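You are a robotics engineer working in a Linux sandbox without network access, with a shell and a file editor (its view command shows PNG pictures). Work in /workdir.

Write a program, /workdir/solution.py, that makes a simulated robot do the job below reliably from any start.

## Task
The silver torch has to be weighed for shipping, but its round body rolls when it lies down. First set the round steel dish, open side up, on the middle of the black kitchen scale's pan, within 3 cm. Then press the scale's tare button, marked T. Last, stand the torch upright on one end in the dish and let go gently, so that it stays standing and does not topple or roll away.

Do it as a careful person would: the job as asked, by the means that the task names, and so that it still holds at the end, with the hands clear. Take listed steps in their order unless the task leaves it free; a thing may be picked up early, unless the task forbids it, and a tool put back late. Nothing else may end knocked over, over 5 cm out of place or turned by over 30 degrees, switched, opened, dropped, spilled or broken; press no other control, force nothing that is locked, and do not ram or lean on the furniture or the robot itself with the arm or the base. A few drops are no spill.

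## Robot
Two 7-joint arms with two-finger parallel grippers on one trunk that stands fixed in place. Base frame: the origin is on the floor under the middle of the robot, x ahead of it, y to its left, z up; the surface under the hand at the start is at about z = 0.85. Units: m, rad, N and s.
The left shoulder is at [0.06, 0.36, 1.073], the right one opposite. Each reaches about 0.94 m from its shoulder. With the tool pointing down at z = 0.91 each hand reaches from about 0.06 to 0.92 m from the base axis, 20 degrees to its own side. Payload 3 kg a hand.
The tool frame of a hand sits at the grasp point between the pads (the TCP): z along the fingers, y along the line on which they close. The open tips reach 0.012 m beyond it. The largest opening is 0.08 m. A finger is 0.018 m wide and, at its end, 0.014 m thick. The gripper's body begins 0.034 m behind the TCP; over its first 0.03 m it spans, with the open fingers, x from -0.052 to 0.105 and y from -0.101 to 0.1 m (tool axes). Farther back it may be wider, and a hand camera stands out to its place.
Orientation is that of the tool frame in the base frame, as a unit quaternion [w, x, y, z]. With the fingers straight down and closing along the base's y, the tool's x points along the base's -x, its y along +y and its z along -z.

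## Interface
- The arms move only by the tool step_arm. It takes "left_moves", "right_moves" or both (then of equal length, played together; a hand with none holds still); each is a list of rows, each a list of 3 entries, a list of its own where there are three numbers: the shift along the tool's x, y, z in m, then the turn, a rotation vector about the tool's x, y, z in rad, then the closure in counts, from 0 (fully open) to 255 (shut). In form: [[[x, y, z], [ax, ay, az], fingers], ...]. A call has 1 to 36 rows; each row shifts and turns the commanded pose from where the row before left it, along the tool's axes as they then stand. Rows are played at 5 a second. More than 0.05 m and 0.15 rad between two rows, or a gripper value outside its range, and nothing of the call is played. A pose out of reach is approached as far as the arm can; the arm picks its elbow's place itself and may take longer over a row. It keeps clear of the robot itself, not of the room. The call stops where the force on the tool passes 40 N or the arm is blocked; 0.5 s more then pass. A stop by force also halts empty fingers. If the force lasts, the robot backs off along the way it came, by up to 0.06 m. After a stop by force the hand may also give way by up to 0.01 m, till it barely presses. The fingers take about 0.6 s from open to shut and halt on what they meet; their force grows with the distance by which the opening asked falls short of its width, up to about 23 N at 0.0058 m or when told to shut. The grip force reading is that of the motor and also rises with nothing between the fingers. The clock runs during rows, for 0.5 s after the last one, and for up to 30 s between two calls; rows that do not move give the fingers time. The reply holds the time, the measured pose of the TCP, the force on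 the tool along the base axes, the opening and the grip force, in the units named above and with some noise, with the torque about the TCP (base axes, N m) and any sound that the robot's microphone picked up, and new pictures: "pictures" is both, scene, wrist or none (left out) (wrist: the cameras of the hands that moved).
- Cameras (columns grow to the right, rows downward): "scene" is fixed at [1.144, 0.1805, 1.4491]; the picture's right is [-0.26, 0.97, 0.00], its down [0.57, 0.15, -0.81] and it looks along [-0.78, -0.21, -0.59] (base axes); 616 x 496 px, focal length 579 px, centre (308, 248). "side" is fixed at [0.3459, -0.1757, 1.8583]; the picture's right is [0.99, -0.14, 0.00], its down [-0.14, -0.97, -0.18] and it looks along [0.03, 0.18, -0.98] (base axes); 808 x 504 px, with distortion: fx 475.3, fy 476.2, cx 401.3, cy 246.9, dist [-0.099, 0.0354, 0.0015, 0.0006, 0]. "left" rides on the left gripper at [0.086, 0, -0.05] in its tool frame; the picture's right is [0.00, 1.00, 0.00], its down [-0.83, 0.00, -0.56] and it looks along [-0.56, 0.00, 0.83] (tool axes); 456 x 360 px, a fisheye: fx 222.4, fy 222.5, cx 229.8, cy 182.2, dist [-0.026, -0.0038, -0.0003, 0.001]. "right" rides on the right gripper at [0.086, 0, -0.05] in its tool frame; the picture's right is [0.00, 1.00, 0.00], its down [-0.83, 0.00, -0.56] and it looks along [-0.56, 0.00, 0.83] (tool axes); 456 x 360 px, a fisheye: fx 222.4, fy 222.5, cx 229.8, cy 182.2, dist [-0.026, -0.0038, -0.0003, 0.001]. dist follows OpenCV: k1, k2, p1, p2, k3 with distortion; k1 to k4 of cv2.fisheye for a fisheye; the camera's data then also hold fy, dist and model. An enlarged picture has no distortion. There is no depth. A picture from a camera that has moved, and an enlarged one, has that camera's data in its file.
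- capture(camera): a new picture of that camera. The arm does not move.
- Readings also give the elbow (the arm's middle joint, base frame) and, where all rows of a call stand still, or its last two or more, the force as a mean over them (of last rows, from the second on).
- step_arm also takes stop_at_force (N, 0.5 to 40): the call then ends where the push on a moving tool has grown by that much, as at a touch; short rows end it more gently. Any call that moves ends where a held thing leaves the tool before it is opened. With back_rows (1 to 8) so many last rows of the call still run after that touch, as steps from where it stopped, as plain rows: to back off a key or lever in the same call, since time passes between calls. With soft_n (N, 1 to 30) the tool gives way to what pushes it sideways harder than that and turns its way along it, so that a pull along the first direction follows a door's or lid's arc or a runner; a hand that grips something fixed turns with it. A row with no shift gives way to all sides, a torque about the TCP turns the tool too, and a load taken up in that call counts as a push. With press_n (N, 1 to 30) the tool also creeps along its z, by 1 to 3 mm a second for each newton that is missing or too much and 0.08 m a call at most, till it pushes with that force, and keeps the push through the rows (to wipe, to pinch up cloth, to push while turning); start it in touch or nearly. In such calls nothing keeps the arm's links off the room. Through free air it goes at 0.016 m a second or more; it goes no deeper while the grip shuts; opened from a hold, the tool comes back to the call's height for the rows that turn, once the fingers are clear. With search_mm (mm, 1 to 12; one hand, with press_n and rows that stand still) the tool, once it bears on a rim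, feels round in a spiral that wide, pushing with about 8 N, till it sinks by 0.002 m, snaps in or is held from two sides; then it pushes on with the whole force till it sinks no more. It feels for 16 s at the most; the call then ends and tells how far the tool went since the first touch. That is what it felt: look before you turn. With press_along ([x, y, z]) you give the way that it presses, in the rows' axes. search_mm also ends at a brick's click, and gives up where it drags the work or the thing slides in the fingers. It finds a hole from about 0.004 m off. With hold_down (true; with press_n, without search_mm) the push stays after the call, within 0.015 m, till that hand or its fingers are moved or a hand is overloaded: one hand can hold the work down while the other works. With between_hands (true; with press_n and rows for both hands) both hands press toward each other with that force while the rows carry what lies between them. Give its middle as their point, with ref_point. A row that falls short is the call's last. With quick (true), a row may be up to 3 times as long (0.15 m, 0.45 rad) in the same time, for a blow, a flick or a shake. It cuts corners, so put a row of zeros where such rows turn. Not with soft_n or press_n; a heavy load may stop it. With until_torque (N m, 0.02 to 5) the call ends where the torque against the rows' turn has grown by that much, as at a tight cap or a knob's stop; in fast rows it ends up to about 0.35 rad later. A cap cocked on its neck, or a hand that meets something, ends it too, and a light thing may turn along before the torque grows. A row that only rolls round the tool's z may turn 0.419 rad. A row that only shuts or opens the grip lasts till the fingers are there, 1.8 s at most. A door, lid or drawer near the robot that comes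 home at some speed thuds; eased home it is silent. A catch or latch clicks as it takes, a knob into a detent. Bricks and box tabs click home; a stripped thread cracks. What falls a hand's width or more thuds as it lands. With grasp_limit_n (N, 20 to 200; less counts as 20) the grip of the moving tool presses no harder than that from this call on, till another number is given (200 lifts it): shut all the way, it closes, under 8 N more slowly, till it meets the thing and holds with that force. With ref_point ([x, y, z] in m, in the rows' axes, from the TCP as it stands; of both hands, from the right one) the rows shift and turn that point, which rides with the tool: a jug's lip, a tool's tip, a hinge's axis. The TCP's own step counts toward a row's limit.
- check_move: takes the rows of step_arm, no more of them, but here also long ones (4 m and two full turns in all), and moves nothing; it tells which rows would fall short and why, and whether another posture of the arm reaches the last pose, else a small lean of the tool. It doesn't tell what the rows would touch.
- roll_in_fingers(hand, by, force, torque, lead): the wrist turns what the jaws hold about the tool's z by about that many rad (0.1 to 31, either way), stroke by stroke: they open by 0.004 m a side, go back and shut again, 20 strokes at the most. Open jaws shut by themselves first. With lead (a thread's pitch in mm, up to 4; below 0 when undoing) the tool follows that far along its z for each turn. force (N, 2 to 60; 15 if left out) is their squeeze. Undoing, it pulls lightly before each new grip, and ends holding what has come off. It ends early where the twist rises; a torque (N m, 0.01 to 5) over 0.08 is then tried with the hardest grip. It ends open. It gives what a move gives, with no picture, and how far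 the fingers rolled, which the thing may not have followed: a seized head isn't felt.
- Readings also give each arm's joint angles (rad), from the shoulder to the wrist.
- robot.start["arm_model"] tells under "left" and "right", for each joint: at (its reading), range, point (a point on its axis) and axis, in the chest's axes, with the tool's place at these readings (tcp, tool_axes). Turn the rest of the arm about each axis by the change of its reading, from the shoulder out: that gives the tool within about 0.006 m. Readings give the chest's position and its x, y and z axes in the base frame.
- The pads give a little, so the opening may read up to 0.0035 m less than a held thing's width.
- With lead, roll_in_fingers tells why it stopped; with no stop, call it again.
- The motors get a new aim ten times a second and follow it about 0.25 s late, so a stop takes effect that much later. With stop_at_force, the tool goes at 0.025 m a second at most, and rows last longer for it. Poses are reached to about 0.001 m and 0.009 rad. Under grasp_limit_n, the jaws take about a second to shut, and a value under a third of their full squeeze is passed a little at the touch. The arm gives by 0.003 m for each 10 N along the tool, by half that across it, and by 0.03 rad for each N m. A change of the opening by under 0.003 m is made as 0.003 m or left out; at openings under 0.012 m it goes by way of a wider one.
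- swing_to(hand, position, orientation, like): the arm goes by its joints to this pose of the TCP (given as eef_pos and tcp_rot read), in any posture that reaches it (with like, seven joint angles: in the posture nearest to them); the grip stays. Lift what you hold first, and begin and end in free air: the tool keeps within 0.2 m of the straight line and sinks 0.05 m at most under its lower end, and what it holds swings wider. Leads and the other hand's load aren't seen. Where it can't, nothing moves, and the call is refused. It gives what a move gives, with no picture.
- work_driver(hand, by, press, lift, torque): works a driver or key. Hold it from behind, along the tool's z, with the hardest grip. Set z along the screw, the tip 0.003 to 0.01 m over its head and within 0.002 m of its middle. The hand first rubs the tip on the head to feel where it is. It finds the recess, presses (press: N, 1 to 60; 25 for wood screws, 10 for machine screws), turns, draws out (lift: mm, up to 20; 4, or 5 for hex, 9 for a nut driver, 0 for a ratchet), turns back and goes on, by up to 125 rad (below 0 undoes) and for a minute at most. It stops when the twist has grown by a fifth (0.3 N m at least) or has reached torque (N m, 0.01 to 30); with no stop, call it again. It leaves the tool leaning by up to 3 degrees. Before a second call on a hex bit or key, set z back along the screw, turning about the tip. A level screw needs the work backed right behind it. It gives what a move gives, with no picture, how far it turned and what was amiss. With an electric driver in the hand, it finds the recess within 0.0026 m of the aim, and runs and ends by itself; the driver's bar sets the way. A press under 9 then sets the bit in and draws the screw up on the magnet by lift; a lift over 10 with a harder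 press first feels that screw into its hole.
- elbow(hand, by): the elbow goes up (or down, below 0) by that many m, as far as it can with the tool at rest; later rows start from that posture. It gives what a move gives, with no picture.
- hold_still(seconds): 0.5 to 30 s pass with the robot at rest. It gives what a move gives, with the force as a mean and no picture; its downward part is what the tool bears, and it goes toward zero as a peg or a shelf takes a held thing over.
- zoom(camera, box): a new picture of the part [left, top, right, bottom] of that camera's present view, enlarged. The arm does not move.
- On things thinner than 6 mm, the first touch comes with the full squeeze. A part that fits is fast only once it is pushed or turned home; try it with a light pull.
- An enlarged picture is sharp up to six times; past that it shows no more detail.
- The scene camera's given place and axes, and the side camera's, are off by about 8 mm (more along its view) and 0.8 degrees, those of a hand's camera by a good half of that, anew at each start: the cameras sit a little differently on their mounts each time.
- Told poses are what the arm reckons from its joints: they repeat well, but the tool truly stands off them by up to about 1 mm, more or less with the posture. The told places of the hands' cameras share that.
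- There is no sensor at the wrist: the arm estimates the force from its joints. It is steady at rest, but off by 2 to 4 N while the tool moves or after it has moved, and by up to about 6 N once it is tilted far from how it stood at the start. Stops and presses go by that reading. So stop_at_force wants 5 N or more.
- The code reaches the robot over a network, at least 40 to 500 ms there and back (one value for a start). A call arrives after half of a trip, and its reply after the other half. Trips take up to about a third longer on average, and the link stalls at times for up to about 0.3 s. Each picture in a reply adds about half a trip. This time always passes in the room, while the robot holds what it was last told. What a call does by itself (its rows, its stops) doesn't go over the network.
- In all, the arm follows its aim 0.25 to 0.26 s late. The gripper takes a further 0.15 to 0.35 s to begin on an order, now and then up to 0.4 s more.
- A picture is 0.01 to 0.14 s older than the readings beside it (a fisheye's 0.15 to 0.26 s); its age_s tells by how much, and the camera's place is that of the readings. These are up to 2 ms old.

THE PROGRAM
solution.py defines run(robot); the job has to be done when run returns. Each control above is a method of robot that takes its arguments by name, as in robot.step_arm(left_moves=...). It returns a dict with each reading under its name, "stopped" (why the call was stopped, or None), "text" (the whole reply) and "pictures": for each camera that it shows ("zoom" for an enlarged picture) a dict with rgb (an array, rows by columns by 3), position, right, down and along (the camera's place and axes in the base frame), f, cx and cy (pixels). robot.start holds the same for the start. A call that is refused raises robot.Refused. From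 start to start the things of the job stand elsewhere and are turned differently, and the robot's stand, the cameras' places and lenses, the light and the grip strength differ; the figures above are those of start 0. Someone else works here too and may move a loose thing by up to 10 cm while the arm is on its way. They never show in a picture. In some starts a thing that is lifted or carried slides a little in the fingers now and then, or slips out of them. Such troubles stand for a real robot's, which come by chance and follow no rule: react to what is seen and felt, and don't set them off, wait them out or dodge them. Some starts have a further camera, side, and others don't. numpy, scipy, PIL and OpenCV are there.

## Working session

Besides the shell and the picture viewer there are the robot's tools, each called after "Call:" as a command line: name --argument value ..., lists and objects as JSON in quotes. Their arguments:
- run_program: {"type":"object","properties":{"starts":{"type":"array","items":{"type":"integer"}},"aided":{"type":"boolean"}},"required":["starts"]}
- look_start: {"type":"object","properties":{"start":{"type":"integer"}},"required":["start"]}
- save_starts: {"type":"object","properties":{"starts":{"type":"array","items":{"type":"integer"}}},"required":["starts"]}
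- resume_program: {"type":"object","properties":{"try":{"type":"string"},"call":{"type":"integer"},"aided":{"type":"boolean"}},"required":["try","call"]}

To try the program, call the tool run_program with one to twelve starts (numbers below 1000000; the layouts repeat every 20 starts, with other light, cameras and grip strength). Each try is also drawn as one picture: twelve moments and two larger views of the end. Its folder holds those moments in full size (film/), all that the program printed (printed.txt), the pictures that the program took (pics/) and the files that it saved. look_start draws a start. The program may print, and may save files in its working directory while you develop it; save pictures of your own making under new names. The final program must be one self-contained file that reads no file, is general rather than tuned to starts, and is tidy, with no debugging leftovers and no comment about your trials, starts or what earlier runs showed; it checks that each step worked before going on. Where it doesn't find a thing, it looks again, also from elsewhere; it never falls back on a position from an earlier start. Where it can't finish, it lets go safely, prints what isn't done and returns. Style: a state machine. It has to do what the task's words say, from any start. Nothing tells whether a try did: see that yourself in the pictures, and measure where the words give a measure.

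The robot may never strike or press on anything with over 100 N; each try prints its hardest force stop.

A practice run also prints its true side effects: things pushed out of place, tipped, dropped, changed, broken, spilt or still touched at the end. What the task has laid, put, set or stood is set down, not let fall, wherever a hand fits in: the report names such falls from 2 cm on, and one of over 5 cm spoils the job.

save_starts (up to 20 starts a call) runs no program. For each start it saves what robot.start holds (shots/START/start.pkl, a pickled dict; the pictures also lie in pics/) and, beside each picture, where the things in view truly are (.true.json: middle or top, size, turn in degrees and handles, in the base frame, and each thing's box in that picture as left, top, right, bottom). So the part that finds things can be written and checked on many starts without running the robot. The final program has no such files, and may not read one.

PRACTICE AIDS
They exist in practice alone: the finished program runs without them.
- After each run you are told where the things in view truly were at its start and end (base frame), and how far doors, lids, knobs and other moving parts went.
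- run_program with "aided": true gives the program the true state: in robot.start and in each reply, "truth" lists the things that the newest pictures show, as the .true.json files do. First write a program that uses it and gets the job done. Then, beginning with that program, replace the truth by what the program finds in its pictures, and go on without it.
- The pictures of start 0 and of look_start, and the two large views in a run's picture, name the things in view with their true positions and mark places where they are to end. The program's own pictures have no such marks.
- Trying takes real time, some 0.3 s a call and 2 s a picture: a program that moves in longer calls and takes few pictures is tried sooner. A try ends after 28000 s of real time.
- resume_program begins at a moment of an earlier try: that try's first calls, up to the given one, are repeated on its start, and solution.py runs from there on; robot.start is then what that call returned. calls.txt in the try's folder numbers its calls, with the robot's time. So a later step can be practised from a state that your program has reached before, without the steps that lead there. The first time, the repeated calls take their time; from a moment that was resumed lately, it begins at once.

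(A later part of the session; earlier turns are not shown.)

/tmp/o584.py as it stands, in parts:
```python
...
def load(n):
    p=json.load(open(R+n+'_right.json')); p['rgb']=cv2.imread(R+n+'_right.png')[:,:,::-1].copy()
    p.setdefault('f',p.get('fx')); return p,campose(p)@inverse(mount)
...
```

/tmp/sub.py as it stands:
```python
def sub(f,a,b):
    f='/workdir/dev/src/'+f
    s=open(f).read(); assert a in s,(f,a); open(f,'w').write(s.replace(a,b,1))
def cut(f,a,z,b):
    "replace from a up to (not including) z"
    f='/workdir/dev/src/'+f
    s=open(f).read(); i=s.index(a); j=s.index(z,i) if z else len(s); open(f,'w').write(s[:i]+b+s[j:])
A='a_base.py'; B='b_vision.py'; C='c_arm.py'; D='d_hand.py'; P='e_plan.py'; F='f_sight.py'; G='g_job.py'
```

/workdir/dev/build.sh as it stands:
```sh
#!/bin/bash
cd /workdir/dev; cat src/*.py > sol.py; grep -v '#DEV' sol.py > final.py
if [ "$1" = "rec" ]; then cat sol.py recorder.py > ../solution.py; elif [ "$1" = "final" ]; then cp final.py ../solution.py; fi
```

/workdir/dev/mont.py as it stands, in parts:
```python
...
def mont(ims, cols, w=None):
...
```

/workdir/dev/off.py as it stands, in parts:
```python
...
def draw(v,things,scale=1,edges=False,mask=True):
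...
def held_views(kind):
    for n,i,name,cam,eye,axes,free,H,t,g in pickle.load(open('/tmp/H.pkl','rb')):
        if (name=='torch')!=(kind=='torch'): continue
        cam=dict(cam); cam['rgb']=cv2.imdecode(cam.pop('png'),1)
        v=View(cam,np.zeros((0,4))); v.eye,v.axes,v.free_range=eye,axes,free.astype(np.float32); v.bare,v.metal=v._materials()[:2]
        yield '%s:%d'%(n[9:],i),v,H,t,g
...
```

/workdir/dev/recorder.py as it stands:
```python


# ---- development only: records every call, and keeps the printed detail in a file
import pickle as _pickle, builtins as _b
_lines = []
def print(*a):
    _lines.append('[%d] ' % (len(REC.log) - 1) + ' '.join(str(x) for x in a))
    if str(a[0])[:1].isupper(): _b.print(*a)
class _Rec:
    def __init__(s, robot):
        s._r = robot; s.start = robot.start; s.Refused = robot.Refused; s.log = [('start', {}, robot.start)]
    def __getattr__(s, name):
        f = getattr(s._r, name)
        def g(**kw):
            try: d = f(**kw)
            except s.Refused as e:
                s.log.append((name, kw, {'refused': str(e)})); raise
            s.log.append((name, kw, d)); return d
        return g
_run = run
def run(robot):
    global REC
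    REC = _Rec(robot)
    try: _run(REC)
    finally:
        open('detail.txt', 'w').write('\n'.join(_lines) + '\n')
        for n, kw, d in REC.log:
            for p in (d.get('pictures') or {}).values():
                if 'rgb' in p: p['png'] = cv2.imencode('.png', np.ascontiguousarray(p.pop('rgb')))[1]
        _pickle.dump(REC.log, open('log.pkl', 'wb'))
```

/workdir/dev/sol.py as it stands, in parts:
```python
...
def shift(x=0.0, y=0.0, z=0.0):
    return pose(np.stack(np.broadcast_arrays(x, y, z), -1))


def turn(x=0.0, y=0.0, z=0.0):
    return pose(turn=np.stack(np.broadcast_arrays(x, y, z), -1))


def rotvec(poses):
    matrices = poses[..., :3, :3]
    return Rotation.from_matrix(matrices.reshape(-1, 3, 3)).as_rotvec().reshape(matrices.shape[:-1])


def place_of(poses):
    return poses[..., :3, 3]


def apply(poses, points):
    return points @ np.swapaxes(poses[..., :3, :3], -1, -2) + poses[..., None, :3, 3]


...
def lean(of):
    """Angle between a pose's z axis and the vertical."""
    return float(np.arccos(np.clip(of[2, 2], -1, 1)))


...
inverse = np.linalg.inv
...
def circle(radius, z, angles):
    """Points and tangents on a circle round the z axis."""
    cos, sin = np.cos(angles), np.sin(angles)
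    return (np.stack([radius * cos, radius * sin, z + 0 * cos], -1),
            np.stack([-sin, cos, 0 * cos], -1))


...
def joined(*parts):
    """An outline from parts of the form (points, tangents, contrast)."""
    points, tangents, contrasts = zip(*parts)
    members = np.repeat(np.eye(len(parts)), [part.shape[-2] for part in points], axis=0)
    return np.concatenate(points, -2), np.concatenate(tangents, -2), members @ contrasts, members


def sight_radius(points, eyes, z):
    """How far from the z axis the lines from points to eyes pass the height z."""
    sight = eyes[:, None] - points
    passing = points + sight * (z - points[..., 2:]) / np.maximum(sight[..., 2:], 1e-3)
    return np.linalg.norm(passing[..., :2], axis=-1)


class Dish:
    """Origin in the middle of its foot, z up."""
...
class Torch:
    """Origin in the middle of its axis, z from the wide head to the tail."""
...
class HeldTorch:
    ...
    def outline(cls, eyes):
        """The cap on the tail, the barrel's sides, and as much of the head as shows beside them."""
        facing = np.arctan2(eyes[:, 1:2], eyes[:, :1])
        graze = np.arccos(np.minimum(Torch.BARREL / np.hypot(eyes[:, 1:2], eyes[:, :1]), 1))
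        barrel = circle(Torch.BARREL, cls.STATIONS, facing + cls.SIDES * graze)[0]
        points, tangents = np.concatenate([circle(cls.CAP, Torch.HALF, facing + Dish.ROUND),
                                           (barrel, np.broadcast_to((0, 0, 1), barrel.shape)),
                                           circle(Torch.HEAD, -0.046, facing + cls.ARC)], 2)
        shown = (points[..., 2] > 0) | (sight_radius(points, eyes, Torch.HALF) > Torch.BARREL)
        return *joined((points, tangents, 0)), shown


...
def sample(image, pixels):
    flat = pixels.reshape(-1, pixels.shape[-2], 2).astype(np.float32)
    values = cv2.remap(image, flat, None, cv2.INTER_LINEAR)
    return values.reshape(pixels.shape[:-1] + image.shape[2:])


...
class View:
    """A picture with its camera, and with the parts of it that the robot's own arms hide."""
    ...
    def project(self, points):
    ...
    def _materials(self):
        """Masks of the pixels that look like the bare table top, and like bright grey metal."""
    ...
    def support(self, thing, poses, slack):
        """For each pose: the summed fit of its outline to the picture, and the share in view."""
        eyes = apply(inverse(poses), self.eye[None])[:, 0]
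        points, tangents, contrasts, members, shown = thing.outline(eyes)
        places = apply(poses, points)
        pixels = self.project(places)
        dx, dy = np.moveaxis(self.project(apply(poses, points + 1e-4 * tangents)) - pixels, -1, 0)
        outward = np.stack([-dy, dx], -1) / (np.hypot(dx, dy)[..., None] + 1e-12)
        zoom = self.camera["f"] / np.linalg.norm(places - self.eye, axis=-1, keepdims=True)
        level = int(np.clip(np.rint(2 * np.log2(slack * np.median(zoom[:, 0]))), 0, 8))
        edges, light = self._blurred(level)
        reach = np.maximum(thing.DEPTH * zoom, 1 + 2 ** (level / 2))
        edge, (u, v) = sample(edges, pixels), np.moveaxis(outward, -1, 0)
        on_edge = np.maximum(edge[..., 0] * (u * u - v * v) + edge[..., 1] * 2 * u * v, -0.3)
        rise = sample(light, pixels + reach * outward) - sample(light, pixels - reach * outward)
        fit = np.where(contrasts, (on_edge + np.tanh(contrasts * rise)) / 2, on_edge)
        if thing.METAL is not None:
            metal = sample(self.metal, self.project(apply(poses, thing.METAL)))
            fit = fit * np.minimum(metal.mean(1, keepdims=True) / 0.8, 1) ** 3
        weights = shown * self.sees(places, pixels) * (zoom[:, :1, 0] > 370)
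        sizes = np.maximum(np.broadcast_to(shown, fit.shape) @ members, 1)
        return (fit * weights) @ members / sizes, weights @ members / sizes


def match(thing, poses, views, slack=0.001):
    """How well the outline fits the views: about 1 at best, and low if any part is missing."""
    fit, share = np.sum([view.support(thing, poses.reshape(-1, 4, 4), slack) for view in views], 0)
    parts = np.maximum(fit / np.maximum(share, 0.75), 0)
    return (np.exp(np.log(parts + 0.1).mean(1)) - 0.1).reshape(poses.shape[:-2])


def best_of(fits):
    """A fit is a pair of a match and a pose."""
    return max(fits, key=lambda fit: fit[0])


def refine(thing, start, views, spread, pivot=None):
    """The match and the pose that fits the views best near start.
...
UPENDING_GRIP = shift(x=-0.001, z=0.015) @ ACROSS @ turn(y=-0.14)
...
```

```bash
cd /tmp; cat > /tmp/e6.py <<'E'
from sub import *
sub(B,"""        level = int(np.clip(np.rint(2 * np.log2(slack * np.median(zoom[:, 0]))), 0, 8))
""","""        blur = slack * self.camera["f"] / np.median(np.linalg.norm(eyes, axis=1))
        level = int(np.clip(np.rint(2 * np.log2(blur)), 0, 8))
""")
sub(A,"""        shown = (points[..., 2] > 0) | (sight_radius(points, eyes, Torch.HALF) > Torch.BARREL)
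        return *joined((points, tangents, 0)), shown
""","""        beside_cap = sight_radius(points, eyes, Torch.HALF) > Torch.BARREL
        return *joined((points, tangents, 0)), beside_cap | (points[..., 2] == Torch.HALF)
""")
E
python e6.py; cd /workdir; dev/build.sh; cat > /tmp/u5.py <<'E'
import sys; sys.path.insert(0,'/tmp')
from u1 import *
def data(kinds):
    for name,kind,cam,eye,axes,free,H in pickle.load(open('/tmp/HT.pkl','rb')):
        if kind not in kinds: continue
        cam=dict(cam); cam['rgb']=cv2.imdecode(cam.pop('png'),1)
        v=View(cam,np.zeros((0,4))); v.eye,v.axes=eye,axes
        if MASK: v.free_range=free.astype(np.float32)
        yield name,kind,v,H
MASK=False
S=(turn(y=np.arange(-0.5,0.8,0.04))[:,None,None]@shift(np.arange(-0.08,0.009,0.003)[:,None],0,np.arange(-0.006,0.013,0.003))).reshape(-1,4,4)
PLAY=(0.003,0.001,0.002,0,0.03,0.01)
def est(v,H,g,slack=0.002,k=1):
    tools=H@S; m=match(HeldTorch,tools@inverse(g),[v],slack); fits=[]
    for _ in range(k):
        tool=tools[m.argmax()]; fits.append(refine(HeldTorch,tool@inverse(g),[v],PLAY,tool))
        d=np.linalg.norm(place_of(tools@inverse(g)@shift(z=.082))-place_of(tool@inverse(g)@shift(z=.082)),axis=1); m[d<0.012]=-1
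    return fits
def show(f,H):
    G=inverse(f[1])@H; return '%.2f z%3.0f x%3.0f a%5.2f'%(f[0],G[2,3]*1000,G[0,3]*1000,rotvec(inverse(UPENDING_GRIP)@G)[1])
if __name__=='__main__':
    ims=[]; print(len(S))
    for j,(name,kind,v,H) in enumerate(data(('tip','ok'))):
        if kind=='ok' and j%8: continue
        t=time.time(); fits=est(v,H,UPENDING_GRIP,k=3)
        print(name,kind,'um %.2f |'%match(HeldTorch,H@inverse(UPENDING_GRIP),[v]),' | '.join(show(f,H) for f in fits),round(time.time()-t,1))
        if kind=='tip': ims.append(draw(v,[(HeldTorch,best_of(fits)[1])],2)[420:700,370:560])
    cv2.imwrite('/tmp/x.png',mont(ims,8))
E
python /tmp/u5.py
```

```text
6930
5007:219 tip um 0.10 | 0.67 z 75 x -7 a-0.33 | 0.68 z 78 x -7 a-0.49 | 0.55 z 20 x -4 a-0.52 0.4
5007:221 tip um 0.09 | 0.65 z 76 x -7 a-0.34 | 0.61 z 78 x -7 a-0.50 | 0.56 z 73 x -6 a-0.27 0.3
5007:223 tip um 0.08 | 0.56 z 77 x -7 a 0.14 | 0.56 z 76 x -6 a 0.14 | 0.45 z 31 x -5 a-0.54 0.3
5007:225 tip um 0.06 | 0.49 z 76 x -6 a 0.35 | 0.51 z 31 x -0 a-0.47 | 0.44 z 71 x -2 a-0.33 0.3
5007:227 tip um 0.10 | 0.59 z 76 x -6 a 0.33 | 0.48 z 69 x  1 a 0.06 | 0.45 z 83 x -1 a 0.07 0.3
5007:229 tip um 0.03 | 0.53 z 71 x -2 a-0.22 | 0.44 z 33 x -0 a-0.47 | 0.57 z 72 x -2 a-0.22 0.3
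5007:216 ok um 0.44 | 0.85 z 16 x  1 a 0.01 | 0.51 z 83 x 12 a-0.08 | 0.51 z 83 x 12 a-0.08 0.4
4704:212 tip um 0.14 | 0.57 z 98 x -1 a-0.52 | 0.51 z 85 x  0 a-0.35 | 0.52 z 84 x  1 a-0.38 0.3
4704:214 tip um 0.04 | 0.50 z 91 x  1 a-0.51 | 0.44 z 80 x  0 a-0.08 | 0.52 z 74 x -6 a-0.34 0.3
4704:216 tip um 0.09 | 0.39 z 81 x -4 a 0.44 | 0.40 z 58 x -2 a-0.59 | 0.48 z 20 x -1 a-0.58 0.3
4704:218 tip um 0.11 | 0.39 z 32 x -8 a-0.37 | 0.50 z 78 x  1 a 0.36 | 0.40 z 85 x 10 a-0.29 0.3
4704:220 tip um 0.18 | 0.45 z106 x -3 a-0.39 | 0.57 z 71 x  4 a-0.25 | 0.45 z 88 x  4 a-0.25 0.3
4704:222 tip um 0.08 | 0.51 z 74 x -5 a-0.34 | 0.48 z107 x -3 a-0.38 | 0.49 z 75 x  4 a-0.25 0.3
4704:225 tip um 0.10 | 0.50 z 78 x  0 a 0.31 | 0.72 z 20 x  9 a-0.26 | 0.51 z 71 x  5 a-0.25 0.3
4704:228 tip um 0.08 | 0.43 z 95 x -2 a-0.54 | 0.45 z 84 x  5 a-0.25 | 0.58 z 27 x -8 a-0.62 0.3
4704:230 tip um 0.06 | 0.49 z105 x -1 a-0.51 | 0.50 z 76 x -6 a-0.59 | 0.49 z 32 x  3 a-0.42 0.3
4704:232 tip um 0.06 | 0.64 z 23 x 13 a-0.21 | 0.42 z 79 x  0 a 0.43 | 0.59 z 22 x -5 a-0.52 0.3
3506:152 ok um 0.22 | 0.48 z 86 x 14 a-0.08 | 0.43 z119 x 14 a-0.09 | 0.66 z 16 x  1 a 0.00 0.3
3506:191 ok um 0.23 | 0.37 z 81 x 11 a-0.13 | 0.74 z 15 x -1 a-0.03 | 0.48 z 84 x 12 a-0.11 0.4
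3809:103 ok um 0.65 | 0.69 z 14 x -0 a 0.00 | 0.41 z 39 x -1 a-0.03 | 0.68 z 15 x -0 a 0.00 0.3
3809:119 ok um 0.59 | 0.80 z 15 x -2 a-0.01 | 0.50 z 38 x -2 a-0.04 | 0.50 z 38 x -2 a-0.04 0.3
3910:111 ok um 0.63 | 0.72 z 15 x -1 a 0.01 | 0.45 z 75 x 11 a-0.09 | 0.48 z 97 x 11 a-0.09 0.3
4012:112 ok um 0.45 | 0.68 z 16 x -1 a-0.01 | 0.39 z104 x 13 a-0.11 | 0.69 z 16 x -1 a-0.01 0.3
4012:151 ok um 0.46 | 0.71 z 16 x -1 a-0.01 | 0.42 z 56 x -1 a-0.04 | 0.40 z100 x 10 a-0.09 0.3
4115:122 ok um 0.23 | 0.49 z 90 x 16 a-0.07 | 0.70 z 16 x  1 a 0.01 | 0.46 z 46 x  1 a 0.02 0.3
4115:188 ok um 0.31 | 0.72 z 15 x  2 a 0.01 | 0.47 z 44 x  1 a 0.02 | 0.40 z 95 x 15 a-0.09 0.3
4217:121 ok um 0.33 | 0.44 z 86 x 14 a-0.06 | 0.44 z 87 x 14 a-0.05 | 0.56 z 16 x  1 a 0.02 0.3
4217:137 ok um 0.60 | 0.86 z 15 x  1 a 0.02 | 0.56 z 85 x 15 a-0.06 | 0.46 z 40 x  1 a 0.01 0.4
```

View /tmp/x.png

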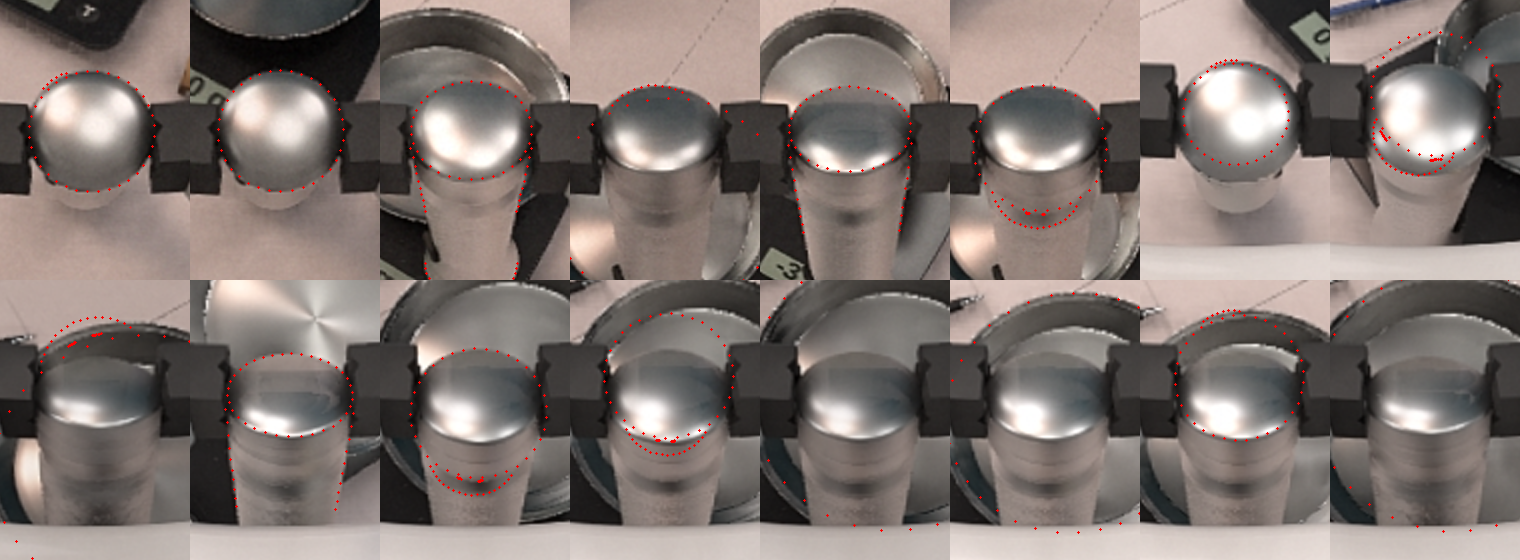

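```bash
cd /workdir; cp /tmp/src_026/*.py dev/src/; dev/build.sh rec; cat /tmp/rd.py
```

```text
import sys; sys.path.insert(0,'/workdir/dev')
from off import *
import glob
r=glob.glob('/workdir/runs/'+sys.argv[1])[0]; log=load_log(r)
for i in [int(x) for x in sys.argv[2].split(',')]:
    n,kw,d,b,T=log[i]
    side=kw.get('hand') or ('left' if 'left_moves' in kw else 'right')
    k={a:(len(v) if a.endswith('moves') else np.round(v,2).tolist() if isinstance(v,list) else v) for a,v in kw.items()}
    print(i,n,k,d.get('refused'),(d.get('stopped') or '')[:40],*[(x,d.get(side+'_'+x)) for x in('eef_pos','ft_force','width','joint angles')])
```

Call:
run_program --starts '[5007,4704]'

```text
start 5007: the program ran to its end; ended at 330 s after 197 calls; force stops 0; side effects: none; picture: runs/028_start5007/film.png
truly, at the start (base frame, m): steel parts dish middle [0.359, 0.132, 0.871], turned 89.0 degrees; kitchen scale pan top [0.628, 0.131, 0.868], turned -87.0 degrees; kitchen scale tare button middle [0.527, 0.07, 0.869], slid to -0.0 (shut 0.0, open 0.002); torch middle [0.342, -0.072, 0.872], turned -79.0 degrees; parts dish top [0.359, 0.132, 0.864], turned 89.0 degrees; pen middle [0.59, 0.27, 0.855], turned -10.0 degrees; rubber stamp middle [0.53, -0.04, 0.889], turned -82.0 degrees; kitchen scale middle [0.61, 0.13, 0.859], turned -87.0 degrees; ink pad middle [0.59, -0.14, 0.858], turned -94.0 degrees; grey laptop right key middle [0.625, 0.423, 0.873], slid to -0.0 (shut 0.0, open 0.002); grey laptop end key middle [0.643, 0.423, 0.873], slid to -0.0 (shut 0.0, open 0.002); grey laptop down key middle [0.625, 0.441, 0.873], slid to -0.0 (shut 0.0, open 0.002); pencil middle [0.773, -0.117, 0.927], turned -90.0 degrees; grey laptop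 pgdn key middle [0.66, 0.423, 0.873], slid to -0.0 (shut 0.0, open 0.002); grey laptop up key middle [0.624, 0.459, 0.873], slid to -0.0 (shut 0.0, open 0.002); grey laptop shift key middle [0.642, 0.457, 0.873], slid to -0.0 (shut 0.0, open 0.002)
truly, at the end (base frame, m): steel parts dish middle [0.626, 0.135, 0.889], turned 77.0 degrees; kitchen scale pan top [0.628, 0.131, 0.868], turned -87.0 degrees; kitchen scale tare button middle [0.527, 0.07, 0.869], slid to -0.0 (shut 0.0, open 0.002); torch middle [0.619, 0.134, 0.964], turned 29.0 degrees; parts dish top [0.626, 0.135, 0.882], turned 77.0 degrees; lid middle [0.54, -0.46, 1.06], turned -70.0 degrees; water bottle middle [0.54, -0.46, 0.956], turned -70.0 degrees; index card middle [0.53, -0.32, 0.851], turned -85.0 degrees; pen middle [0.59, 0.27, 0.855], turned -10.0 degrees; ink pad middle [0.59, -0.14, 0.858], turned -94.0 degrees; rubber stamp middle [0.53, -0.04, 0.889], turned -82.0 degrees; kitchen scale middle [0.61, 0.13, 0.859], turned -87.0 degrees; grey laptop right key middle [0.625, 0.423, 0.873], slid to -0.0 (shut 0.0, open 0.002); grey laptop down key middle [0.625, 0.441, 0.873], slid to -0.0 (shut 0.0, open 0.002); demo flyer middle [0.385, 0.52, 0.85], its own corners [[0.301, 0.423, 0.85], [0.448, 0.408, 0.85], [0.47, 0.617, 0.85], [0.323, 0.632, 0.85]], 100% lying open; grey laptop end key middle [0.643, 0.423, 0.873], slid to -0.0 (shut 0.0, open 0.002)
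truly, parts that move: kitchen scale tare button slides from 0 (shut) to 2 (open) mm: -0 at the start, -0 to 1.5 on the way, -0 at the end; grey laptop right key slides from 0 (shut) to 2 (open) mm: -0 at the start, -0 to -0 on the way, -0 at the end; grey laptop end key slides from 0 (shut) to 2 (open) mm: -0 at the start, -0 to -0 on the way, -0 at the end; grey laptop down key slides from 0 (shut) to 2 (open) mm: -0 at the start, -0 to -0 on the way, -0 at the end; grey laptop pgdn key slides from 0 (shut) to 2 (open) mm: -0 at the start, -0 to -0 on the way, -0 at the end; grey laptop up key slides from 0 (shut) to 2 (open) mm: -0 at the start, -0 to -0 on the way, -0 at the end; grey laptop shift key slides from 0 (shut) to 2 (open) mm: -0 at the start, -0 to -0 on the way, -0 at the end; grey laptop ctrl key slides from 0 (shut) to 2 (open) mm: -0 at the start, -0 to -0 on the way, -0 at the end
Setback in carry: the load has slipped out of the fingers
The torch is not where it was seen before.
Done: the dish is on the pan, the scale is tared and the torch stands in the dish.

start 4704: the program ran to its end; ended at 263 s after 217 calls; force stops 0; side effects: none; picture: runs/028_start4704/film.png
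truly, at the start (base frame, m): steel parts dish middle [0.457, 0.1, 0.871], turned -131.0 degrees; kitchen scale pan top [0.728, 0.181, 0.868], turned -87.0 degrees; kitchen scale tare button middle [0.627, 0.12, 0.869], slid to -0.0 (shut 0.0, open 0.002); torch middle [0.483, -0.161, 0.872], turned -2.0 degrees; parts dish top [0.457, 0.1, 0.864], turned -131.0 degrees; lid middle [0.64, -0.41, 1.06], turned -70.0 degrees; ink pad middle [0.69, -0.09, 0.858], turned -94.0 degrees; index card middle [0.63, -0.27, 0.851], turned -85.0 degrees; rubber stamp middle [0.63, 0.01, 0.889], turned -82.0 degrees; water bottle middle [0.64, -0.41, 0.956], turned -70.0 degrees; pen middle [0.69, 0.32, 0.855], turned -10.0 degrees; kitchen scale middle [0.71, 0.18, 0.859], turned -87.0 degrees; pencil middle [0.873, -0.067, 0.927], turned -90.0 degrees; pencil middle [0.887, -0.067, 0.927], turned -90.0 degrees; pen pot middle [0.88, -0.05, 0.899], turned -90.0 degrees; grey laptop right key middle [0.725, 0.473, 0.873], slid to -0.0 (shut 0.0, open 0.002)
truly, at the end (base frame, m): steel parts dish middle [0.73, 0.182, 0.889], turned -151.0 degrees; kitchen scale pan top [0.728, 0.181, 0.868], turned -87.0 degrees; kitchen scale tare button middle [0.627, 0.12, 0.869], slid to -0.0 (shut 0.0, open 0.002); torch middle [0.72, 0.179, 0.964], turned -8.0 degrees; parts dish top [0.73, 0.182, 0.882], turned -151.0 degrees; lid middle [0.64, -0.41, 1.06], turned -70.0 degrees; water bottle middle [0.64, -0.41, 0.956], turned -70.0 degrees; index card middle [0.63, -0.27, 0.851], turned -85.0 degrees; pen middle [0.69, 0.32, 0.855], turned -10.0 degrees; rubber stamp middle [0.63, 0.01, 0.889], turned -82.0 degrees; kitchen scale middle [0.71, 0.18, 0.859], turned -87.0 degrees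; ink pad middle [0.69, -0.09, 0.858], turned -94.0 degrees
truly, parts that move: kitchen scale tare button slides from 0 (shut) to 2 (open) mm: -0 at the start, -0 to 1.4 on the way, -0 at the end; grey laptop right key slides from 0 (shut) to 2 (open) mm: -0 at the start, -0 to -0 on the way, -0 at the end; grey laptop shift key slides from 0 (shut) to 2 (open) mm: -0 at the start, -0 to -0 on the way, -0 at the end; grey laptop enter key slides from 0 (shut) to 2 (open) mm: -0 at the start, -0 to -0 on the way, -0 at the end; grey laptop backspace key slides from 0 (shut) to 2 (open) mm: -0 at the start, -0 to -0 on the way, -0 at the end; right cupboard left door turns from 0 (shut) to 100 (open) degrees: 0 at the start, 0 to 0 on the way, 0 at the end; grey laptop space key slides from 0 (shut) to 2 (open) mm: -0 at the start, -0 to -0 on the way, -0 at the end; grey laptop down key slides from 0 (shut) to 2 (open) mm: -0 at the start, -0 to -0 on the way, -0 at the end
Setback in take: the fingers missed the dish
Setback in carry: the load has slipped out of the fingers
Setback in carry: the load has slipped out of the fingers
Done: the dish is on the pan, the scale is tared and the torch stands in the dish.
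```

```bash
cd /workdir; cat > /tmp/u6.py <<'E'
import glob,re,numpy as np
n=0
for f in sorted(glob.glob('/workdir/runs/*/detail.txt')):
    for l in open(f):
        if ' held ' not in l: continue
        m=re.match(r'\[(\d+)\] held (\S+) (\S+) \[(.*?)\] \[(.*?)\]',l)
        if not m: continue
        p=np.array(m[4].split(),float); r=np.array(m[5].split(),float)
        if len(p)!=3 or abs(p[1])>0.02: continue
        n+=1
        if abs(r[1])>0.07 or abs(p[0]+0.015)>0.005 or float(m[2])<0.62: print(f[14:-11],m[1],m[2],m[3],p,r)
print(n)
E
python /tmp/u6.py; python - <<'E'
import sys; sys.path.insert(0,'/workdir/dev')
from off import *
for name,v,H,t,g in held_views('torch'):
    c=apply(inverse(H),np.array([t['centre']]))[0]; a=np.degrees(lean(H))-(180-t['tilt'])
    if abs(c[0]+0.015)>0.005 or abs(c[2]-0.003)>0.003: print(name,c,t['tilt'],round(np.degrees(lean(H))))
E
```

```text
009_start40 127 0.91 0.67 [-0.0225 -0.0003  0.0031] [-0.    0.02 -0.01]
009_start40 129 0.93 0.92 [-0.0226 -0.0007  0.0022] [ 0.   -0.01  0.01]
009_start40 132 0.91 0.88 [-0.0223  0.0001  0.0019] [ 0.   -0.01 -0.  ]
010_start44 82 0.86 0.5 [-0.0256 -0.0008  0.0018] [-0.   -0.01  0.  ]
010_start44 84 0.88 0.87 [-0.0256 -0.0009  0.0027] [-0.    0.01  0.  ]
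010_start44 86 0.86 0.84 [-0.0259 -0.0008  0.002 ] [0.   0.   0.01]
010_start49 67 0.9 0.52 [-0.0139 -0.0006  0.0043] [-0.    0.08 -0.  ]
011_start53 69 0.17 0.05 [-0.0178  0.0018  0.0049] [ 0.   -0.2  -0.03]
011_start53 71 0.07 0.0 [-0.0305  0.0036  0.0024] [-0.   -0.1  -0.03]
011_start53 73 0.26 0.01 [-0.0082 -0.0005  0.0074] [ 0.   -0.37  0.08]
011_start53 76 0.28 0.0 [-0.0955 -0.0011  0.0164] [-0.   -0.09  0.01]
011_start53 78 0.2 0.03 [-0.0116  0.0066  0.0113] [ 0.   -0.44 -0.04]
011_start53 183 0.69 0.63 [-0.0254 -0.      0.0049] [ 0.   -0.    0.01]
011_start53 185 0.82 0.68 [-0.0254  0.0005  0.0056] [0.   0.01 0.01]
011_start53 187 0.92 0.82 [-0.0256  0.0006  0.0034] [-0.   -0.01 -0.  ]
011_start55 122 0.77 0.34 [-0.0136  0.0008 -0.0005] [-0.    0.08 -0.  ]
011_start57 105 0.93 0.72 [-0.0251  0.0005  0.0018] [-0.    0.   -0.01]
011_start57 107 0.94 0.93 [-0.0257  0.0008  0.0035] [ 0.    0.01 -0.  ]
011_start57 109 0.85 0.85 [-0.0258  0.0007  0.0027] [ 0.   -0.01 -0.01]
011_start65 67 0.88 0.31 [-0.0256 -0.0012  0.002 ] [ 0. -0.  0.]
011_start65 69 0.89 0.91 [-0.0257 -0.0009  0.0035] [0.   0.01 0.  ]
011_start65 71 0.81 0.79 [-0.028  -0.0013  0.0035] [-0.   -0.01 -0.  ]
012_start53 200 0.47 0.4 [-0.0009 -0.0003  0.0682] [-0.   -0.02 -0.  ]
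012_start53 202 0.43 0.37 [-0.0014 -0.0005  0.0674] [-0.   -0.02 -0.  ]
012_start53 204 0.33 0.19 [-0.0006 -0.0007  0.0674] [ 0.01 -0.08  0.  ]
012_start56 155 0.56 0.44 [-0.0002  0.0002  0.0629] [-0.01 -0.03 -0.  ]
012_start56 157 0.54 0.48 [-0.0023  0.0004  0.0632] [ 0.   -0.04 -0.  ]
012_start56 159 0.53 0.47 [-0.0009  0.0001  0.0624] [ 0.    0.03 -0.  ]
012_start56 251 0.55 0.37 [0.0006 0.0004 0.0621] [-0.   -0.01  0.  ]
012_start56 253 0.55 0.51 [0.0013 0.0004 0.062 ] [ 0.    0.01 -0.  ]
012_start56 255 0.53 0.51 [0.0012 0.0005 0.0616] [-0.01  0.01 -0.  ]
014_start59 81 0.91 0.91 [-0.0229  0.0003  0.0044] [-0.    0.01  0.  ]
014_start59 83 0.84 0.88 [-0.0216  0.0003  0.0049] [-0.    0.03  0.  ]
014_start59 85 0.91 0.88 [-0.0233  0.0004  0.0037] [ 0.   -0.02 -0.  ]
017_start78 73 0.66 0.56 [-0.0012  0.0034  0.0032] [ 0.   -0.21 -0.04]
018_start73 106 0.61 0.46 [ 0.0007 -0.0003  0.0623] [-0. -0. -0.]
018_start73 108 0.55 0.51 [-0.0002 -0.      0.063 ] [0.   0.01 0.  ]
018_start73 110 0.37 0.3 [-0.0001  0.0002  0.0617] [ 0.01 -0.04  0.  ]
018_start73 194 0.52 0.4 [0.0005 0.0001 0.0625] [-0.01 -0.   -0.  ]
018_start73 196 0.53 0.49 [0.0004 0.0004 0.0621] [-0.  0. -0.]
018_start73 198 0.47 0.45 [0.0006 0.0005 0.0624] [-0.01 -0.02  0.  ]
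018_start77 119 0.63 0.59 [0.0009 0.0002 0.0632] [ 0. -0. -0.]
018_start77 121 0.63 0.58 [ 0.0009 -0.0001  0.063 ] [-0. -0.  0.]
018_start77 123 0.43 0.39 [0.0012 0.0004 0.0629] [-0.   -0.01 -0.  ]
018_start77 205 0.48 0.38 [0.0003 0.0002 0.0636] [-0.   -0.04 -0.  ]
018_start77 207 0.46 0.31 [-0.0007 -0.0003  0.0636] [-0.   -0.05  0.  ]
018_start77 209 0.53 0.49 [-0.0001  0.0001  0.0631] [-0.  0.  0.]
018_start77 211 0.49 0.47 [ 0.0018 -0.0002  0.0635] [ 0.    0.06 -0.  ]
022_start1392 153 0.79 0.55 [-0.0068 -0.      0.0036] [0.   0.06 0.01]
022_start1392 155 0.85 0.83 [-0.0068  0.0006  0.0036] [ 0.   -0.01 -0.  ]
022_start1392 157 0.83 0.82 [-0.0075  0.0007  0.0034] [ 0.   -0.03 -0.01]
023_start2611 120 0.51 0.44 [ 0.0004 -0.0002  0.0628] [-0.   -0.01 -0.  ]
023_start2611 122 0.47 0.33 [-0.0008  0.0001  0.0622] [-0.01 -0.04 -0.  ]
023_start2611 124 0.5 0.48 [-0.0006  0.0002  0.0624] [-0.   -0.01  0.  ]
023_start2611 126 0.47 0.38 [ 0.001  -0.0003  0.0624] [ 0.01  0.03 -0.  ]
023_start2819 88 0.87 0.46 [-0.015   0.0033  0.0047] [-0.    0.11 -0.01]
024_start3000 75 0.82 0.68 [-0.0135  0.001   0.0043] [-0.    0.08 -0.01]
024_start3405 75 0.87 0.85 [-0.0205  0.0015  0.0028] [ 0.   -0.02 -0.  ]
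024_start3506 185 0.83 0.52 [-0.0134  0.0005  0.0043] [0.   0.09 0.01]
356
40:127 [-0.023 -0.     0.   ] 93 98
40:129 [-0.023 -0.     0.001] 92 99
40:132 [-0.023  0.     0.001] 92 99
42:105 [-0.018  0.001 -0.   ] 93 98
42:109 [-0.018  0.001 -0.   ] 92 99
43:93 [-0.018  0.    -0.   ] 93 97
44:82 [-0.027  0.001  0.002] 92 98
44:84 [-0.027  0.     0.002] 93 98
44:86 [-0.027  0.001  0.002] 93 98
48:91 [-0.018 -0.001  0.006] 94 97
48:93 [-0.018 -0.001  0.006] 93 97
53:69 [-0.024 -0.     0.02 ] 125 98
53:71 [-0.024 -0.     0.021] 125 98
53:73 [-0.024 -0.001  0.021] 125 98
53:76 [-0.024 -0.     0.02 ] 125 98
53:78 [-0.024 -0.001  0.021] 125 98
53:183 [-0.027  0.     0.011] 94 98
53:185 [-0.027  0.001  0.011] 94 98
53:187 [-0.027  0.001  0.01 ] 93 98
55:122 [-0.016  0.    -0.002] 96 98
55:124 [-0.015  0.001 -0.002] 92 103
55:126 [-0.015  0.    -0.002] 92 103
57:105 [-0.029  0.     0.001] 92 98
57:107 [-0.029  0.001  0.001] 92 98
57:109 [-0.029  0.001  0.001] 92 98
58:67 [-0.02   0.001  0.001] 93 98
58:69 [-0.02  -0.     0.001] 92 98
58:71 [-0.021  0.001  0.   ] 93 98
61:72 [-0.018  0.    -0.   ] 92 99
65:67 [-0.028  0.     0.002] 92 98
65:69 [-0.028  0.002  0.003] 93 98
65:71 [-0.03   0.001  0.003] 92 98
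```

```bash
cd /workdir; cat > /tmp/u7.py <<'E'
import sys; sys.path.insert(0,'/tmp')
import u5
from u5 import *
u5.MASK=True
def make(mode,st=(0.035,0.078)):
    class T(HeldTorch):
        SLIPS=np.concatenate(turn(y=np.arange(-0.25,0.26,0.025)[:,None])@shift(x=np.arange(-0.03,0.016,0.002)))
        ST=np.linspace(*st,10)
        @classmethod
        def outline(cls,eyes):
            facing=np.arctan2(eyes[:,1:2],eyes[:,:1])
            graze=np.arccos(np.minimum(Torch.BARREL/np.hypot(eyes[:,1:2],eyes[:,:1]),1))
            sides=[circle(Torch.BARREL,cls.ST,facing+s*graze)[0] for s in(1,-1)]
            sides=[(p,np.broadcast_to((0,0,1.),p.shape),0) for p in sides]
            cap=(*circle(cls.CAP,Torch.HALF,facing+Dish.ROUND),0)
            halves=[(*circle(cls.CAP,Torch.HALF,facing+Dish.ROUND[:18]+a),0) for a in(-1.48,1.66)]
            head=(*circle(Torch.HEAD,-0.046,facing+cls.ARC),0)
            def m(*ps): return (np.concatenate([p[0] for p in ps],-2),np.concatenate([p[1] for p in ps],-2),0)
            parts={'one':[m(cap,*sides,head)],'3':[m(cap,head),*sides],'3n':[cap,*sides],'4n':[*halves,*sides],'4':[m(halves[0],head),halves[1],*sides],'2':[cap,m(*sides,head)],'2n':[cap,m(*sides)]}[mode]
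            o=joined(*parts); P=o[0]
            return *o,(P[...,2]>0)|(sight_radius(P,eyes,Torch.HALF)>Torch.BARREL)
    return T
D=list(data(('tip','ok','old')))
for mode,st in eval(sys.argv[1]):
    T=make(mode,st); good=[];bad=[];err=[]
    for name,kind,v,H in D:
        g=UPENDING_GRIP; tools=H@T.SLIPS
        tool=tools[match(T,tools@inverse(g),[v],0.0015).argmax()]
        f=refine(T,tool@inverse(g),[v],T.PLAY,tool)
        isbad=kind=='tip' or (name.startswith('53:') and int(name[3:])<100)
        (bad if isbad else good).append((round(f[0],2),name))
        if kind=='ok': G=inverse(f[1])@H; err.append((G[2,3]*1000-15,rotvec(inverse(g)@G)[1]*100))
    good.sort(); bad.sort()
    print(mode,st,'good',good[:4],'p10',good[16][0],'med',good[80][0],'\n    bad',bad[-4:],'err',np.std(err,0),np.abs(err).max(0))
E
python /tmp/u7.py "[(m,(0.035,0.078)) for m in ('one','2','3','3n','4','4n')]"
```

```text
Traceback (most recent call last):
  File "/tmp/u7.py", line 28, in <module>
    tool=tools[match(T,tools@inverse(g),[v],0.0015).argmax()]
               ~~~~~^^^^^^^^^^^^^^^^^^^^^^^^^^^^^^^
  File "/workdir/dev/sol.py", line 459, in match
    fit, share = np.sum([view.support(thing, poses.reshape(-1, 4, 4), slack) for view in views], 0)
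                         ~~~~~~~~~~~~^^^^^^^^^^^^^^^^^^^^^^^^^^^^^^^^^^^^^^^
  File "/workdir/dev/sol.py", line 436, in support
    points, tangents, contrasts, members, shown = thing.outline(eyes)
                                                  ~~~~~~~~~~~~~^^^^^^
  File "/tmp/u7.py", line 13, in outline
    sides=[circle(Torch.BARREL,cls.ST,facing+s*graze)[0] for s in(1,-1)]
           ~~~~~~^^^^^^^^^^^^^^^^^^^^^^^^^^^^^^^^^^^^
  File "/workdir/dev/sol.py", line 132, in circle
    return (np.stack([radius * cos, radius * sin, z + 0 * cos], -1),
            ~~~~~~~~^^^^^^^^^^^^^^^^^^^^^^^^^^^^^^^^^^^^^^^^^^^^^^^
ValueError: all input arrays must have the same shape
```

```bash
cd /workdir; sed -i 's/facing+s\*graze)/facing+np.full(10,s)*graze)/' /tmp/u7.py; python /tmp/u7.py "[(m,(0.035,0.078)) for m in ('one','2','3','3n','4','4n')]"
```

```text
one (0.035, 0.078) good [(0.62, '4217:123'), (0.64, '4217:121'), (0.65, '3809:101'), (0.65, '4217:119')] p10 0.73 med 0.85 
    bad [(0.62, '4704:225'), (0.62, '53:69'), (0.64, '4704:230'), (0.68, '4704:220')] err [0.848 1.684] [4.167 5.48 ]
2 (0.035, 0.078) good [(0.61, '4217:123'), (0.62, '4217:121'), (0.63, '4217:119'), (0.66, '3809:101')] p10 0.73 med 0.86 
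    bad [(0.61, '4704:222'), (0.62, '4704:225'), (0.63, '4704:230'), (0.66, '4704:220')] err [0.807 1.584] [3.843 4.751]
3 (0.035, 0.078) good [(0.52, '48:93'), (0.61, '50:72'), (0.64, '59:99'), (0.69, '48:91')] p10 0.76 med 0.85 
    bad [(0.75, '5007:219'), (0.8, '5007:221'), (0.81, '4704:220'), (0.82, '4704:222')] err [2.645 1.789] [25.399  6.288]
3n (0.035, 0.078) good [(0.4, '59:99'), (0.68, '50:72'), (0.69, '48:93'), (0.7, '4217:119')] p10 0.77 med 0.87 
    bad [(0.7, '53:73'), (0.73, '5007:219'), (0.75, '5007:223'), (0.8, '5007:221')] err [0.863 1.992] [3.457 5.672]
4 (0.035, 0.078) good [(0.55, '4217:119'), (0.55, '4217:121'), (0.59, '4217:129'), (0.63, '4217:123')] p10 0.72 med 0.84 
    bad [(0.67, '5007:219'), (0.69, '5007:221'), (0.73, '4704:230'), (0.76, '4704:220')] err [0.733 1.649] [4.152 5.428]
4n (0.035, 0.078) good [(0.57, '4217:119'), (0.57, '4217:121'), (0.63, '4217:129'), (0.63, '50:72')] p10 0.75 med 0.86 
    bad [(0.61, '5007:219'), (0.63, '4704:220'), (0.66, '4704:230'), (0.69, '5007:223')] err [0.762 1.804] [4.025 4.962]
```

```bash
cd /tmp; python e6.py; cd /workdir; dev/build.sh; sed -i 's/\[v\],0.0015)/[v],0.003)/' /tmp/u7.py; python /tmp/u7.py "[(m,(0.035,0.078)) for m in ('one','2','3','3n','4','4n')]"
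```

```text
one (0.035, 0.078) good [(0.42, '4217:119'), (0.44, '50:72'), (0.46, '4217:123'), (0.46, '50:70')] p10 0.55 med 0.69 
    bad [(0.49, '53:71'), (0.55, '53:76'), (0.55, '53:78'), (0.56, '53:73')] err [1.004 1.708] [4.793 4.431]
2 (0.035, 0.078) good [(0.42, '4217:119'), (0.44, '50:72'), (0.45, '4217:129'), (0.46, '4217:123')] p10 0.54 med 0.69 
    bad [(0.38, '4704:228'), (0.43, '4704:220'), (0.45, '4704:222'), (0.46, '4704:230')] err [0.731 1.569] [4.648 4.294]
3 (0.035, 0.078) good [(0.3, '48:93'), (0.4, '50:72'), (0.46, '50:68'), (0.47, '50:70')] p10 0.62 med 0.75 
    bad [(0.54, '4704:222'), (0.57, '4704:228'), (0.61, '4704:220'), (0.64, '4704:230')] err [0.927 1.824] [4.23  4.569]
3n (0.035, 0.078) good [(0.35, '59:99'), (0.51, '50:68'), (0.51, '50:72'), (0.54, '50:70')] p10 0.67 med 0.78 
    bad [(0.51, '4704:232'), (0.55, '4704:220'), (0.6, '4704:222'), (0.65, '4704:230')] err [0.713 1.813] [4.058 4.497]
4 (0.035, 0.078) good [(0.37, '50:72'), (0.42, '4217:119'), (0.44, '50:68'), (0.44, '50:70')] p10 0.6 med 0.73 
    bad [(0.42, '5007:223'), (0.44, '4704:228'), (0.56, '4704:230'), (0.57, '4704:222')] err [0.867 1.76 ] [4.541 4.561]
4n (0.035, 0.078) good [(0.46, '50:72'), (0.48, '4217:119'), (0.5, '4217:129'), (0.5, '50:68')] p10 0.62 med 0.76 
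    bad [(0.45, '4704:228'), (0.45, '5007:223'), (0.46, '4704:232'), (0.51, '4704:230')] err [0.728 1.739] [4.471 4.58 ]
```

```bash
cd /workdir; cat > /tmp/u8.py <<'E'
import sys; sys.path.insert(0,'/tmp')
import u5
from u5 import *
u5.MASK=True
D=list(data(('tip','ok','old')))
for y,zs in ((0.012,(0.035,0.05)),(0.012,(0.045,0.06)),(0.013,(0.04,0.055)),(0.011,(0.045,0.06)),(0.012,(0.055,0.07))):
    P=np.array([(0,s*y,z) for s in(1,-1) for z in np.linspace(*zs,4)]); R=collections.defaultdict(list)
    for name,kind,v,H in D:
        if not hasattr(v,'done'): v.bare,v.metal=v._materials(); v.done=1
        px=v.project(apply(H@inverse(UPENDING_GRIP),P))
        R[kind].append((round(float(sample(v.metal,px).mean()),2),round(float(np.exp(sample(v.log,px).mean())-16)),name))
    print(y,zs); print('  ok',sorted(R['ok'])[:4]); print('  old',sorted(R['old'])[:4]); print('  tip',sorted(R['tip'])[-4:])
ims=[]
P=np.array([(0,s*0.012,z) for s in(1,-1) for z in np.linspace(0.045,0.06,4)])
for name,kind,v,H in D[::11]:
    im=v.rgb[:,:,::-1].copy(); im[v.metal<.5]=(im[v.metal<.5]*[1,0.6,0.6]+[60,0,0]).clip(0,255)
    for q in v.project(apply(H@inverse(UPENDING_GRIP),P)): cv2.circle(im,tuple(q.astype(int)),1,(0,0,255),-1)
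    ims.append(im[120:350,150:310])
cv2.imwrite('/tmp/x.png',mont(ims,8))
E
python /tmp/u8.py
```

```text
0.012 (0.035, 0.05)
  ok [(0.93, 115, '4012:114'), (1.0, 104, '3506:179'), (1.0, 106, '3506:181'), (1.0, 107, '3809:99')]
  old [(0.75, 83, '53:69'), (0.88, 99, '53:78'), (0.98, 132, '53:73'), (1.0, 105, '48:93')]
  tip [(0.75, 123, '4704:218'), (0.76, 131, '4704:212'), (0.8, 103, '4704:214'), (0.87, 93, '4704:225')]
0.012 (0.045, 0.06)
  ok [(0.94, 122, '4012:114'), (1.0, 104, '3506:179'), (1.0, 105, '3506:181'), (1.0, 107, '3506:183')]
  old [(0.75, 86, '53:69'), (1.0, 109, '59:66'), (1.0, 113, '50:68'), (1.0, 114, '48:93')]
  tip [(1.0, 168, '4704:216'), (1.0, 172, '5007:225'), (1.0, 180, '4704:230'), (1.0, 180, '5007:229')]
0.013 (0.04, 0.055)
  ok [(0.75, 126, '4012:114'), (0.94, 113, '3506:187'), (1.0, 99, '3506:179'), (1.0, 103, '3506:181')]
  old [(0.69, 86, '48:93'), (0.75, 93, '53:69'), (0.75, 108, '53:78'), (0.82, 98, '48:89')]
  tip [(0.75, 138, '5007:229'), (0.88, 137, '4704:216'), (0.88, 147, '4704:230'), (1.0, 154, '4704:218')]
0.011 (0.045, 0.06)
  ok [(1.0, 108, '3506:179'), (1.0, 109, '3506:181'), (1.0, 114, '3506:183'), (1.0, 115, '4012:143')]
  old [(0.71, 81, '53:69'), (1.0, 114, '56:69'), (1.0, 114, '59:66'), (1.0, 115, '50:68')]
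  tip [(1.0, 168, '4704:216'), (1.0, 172, '4704:218'), (1.0, 172, '5007:225'), (1.0, 180, '5007:229')]
0.012 (0.055, 0.07)
  ok [(1.0, 101, '3506:179'), (1.0, 102, '3506:181'), (1.0, 104, '3506:183'), (1.0, 113, '3506:185')]
  old [(0.62, 70, '53:69'), (0.82, 112, '53:183'), (0.88, 128, '53:185'), (0.88, 129, '65:71')]
  tip [(1.0, 163, '5007:225'), (1.0, 165, '5007:229'), (1.0, 193, '4704:230'), (1.0, 196, '4704:228')]
```

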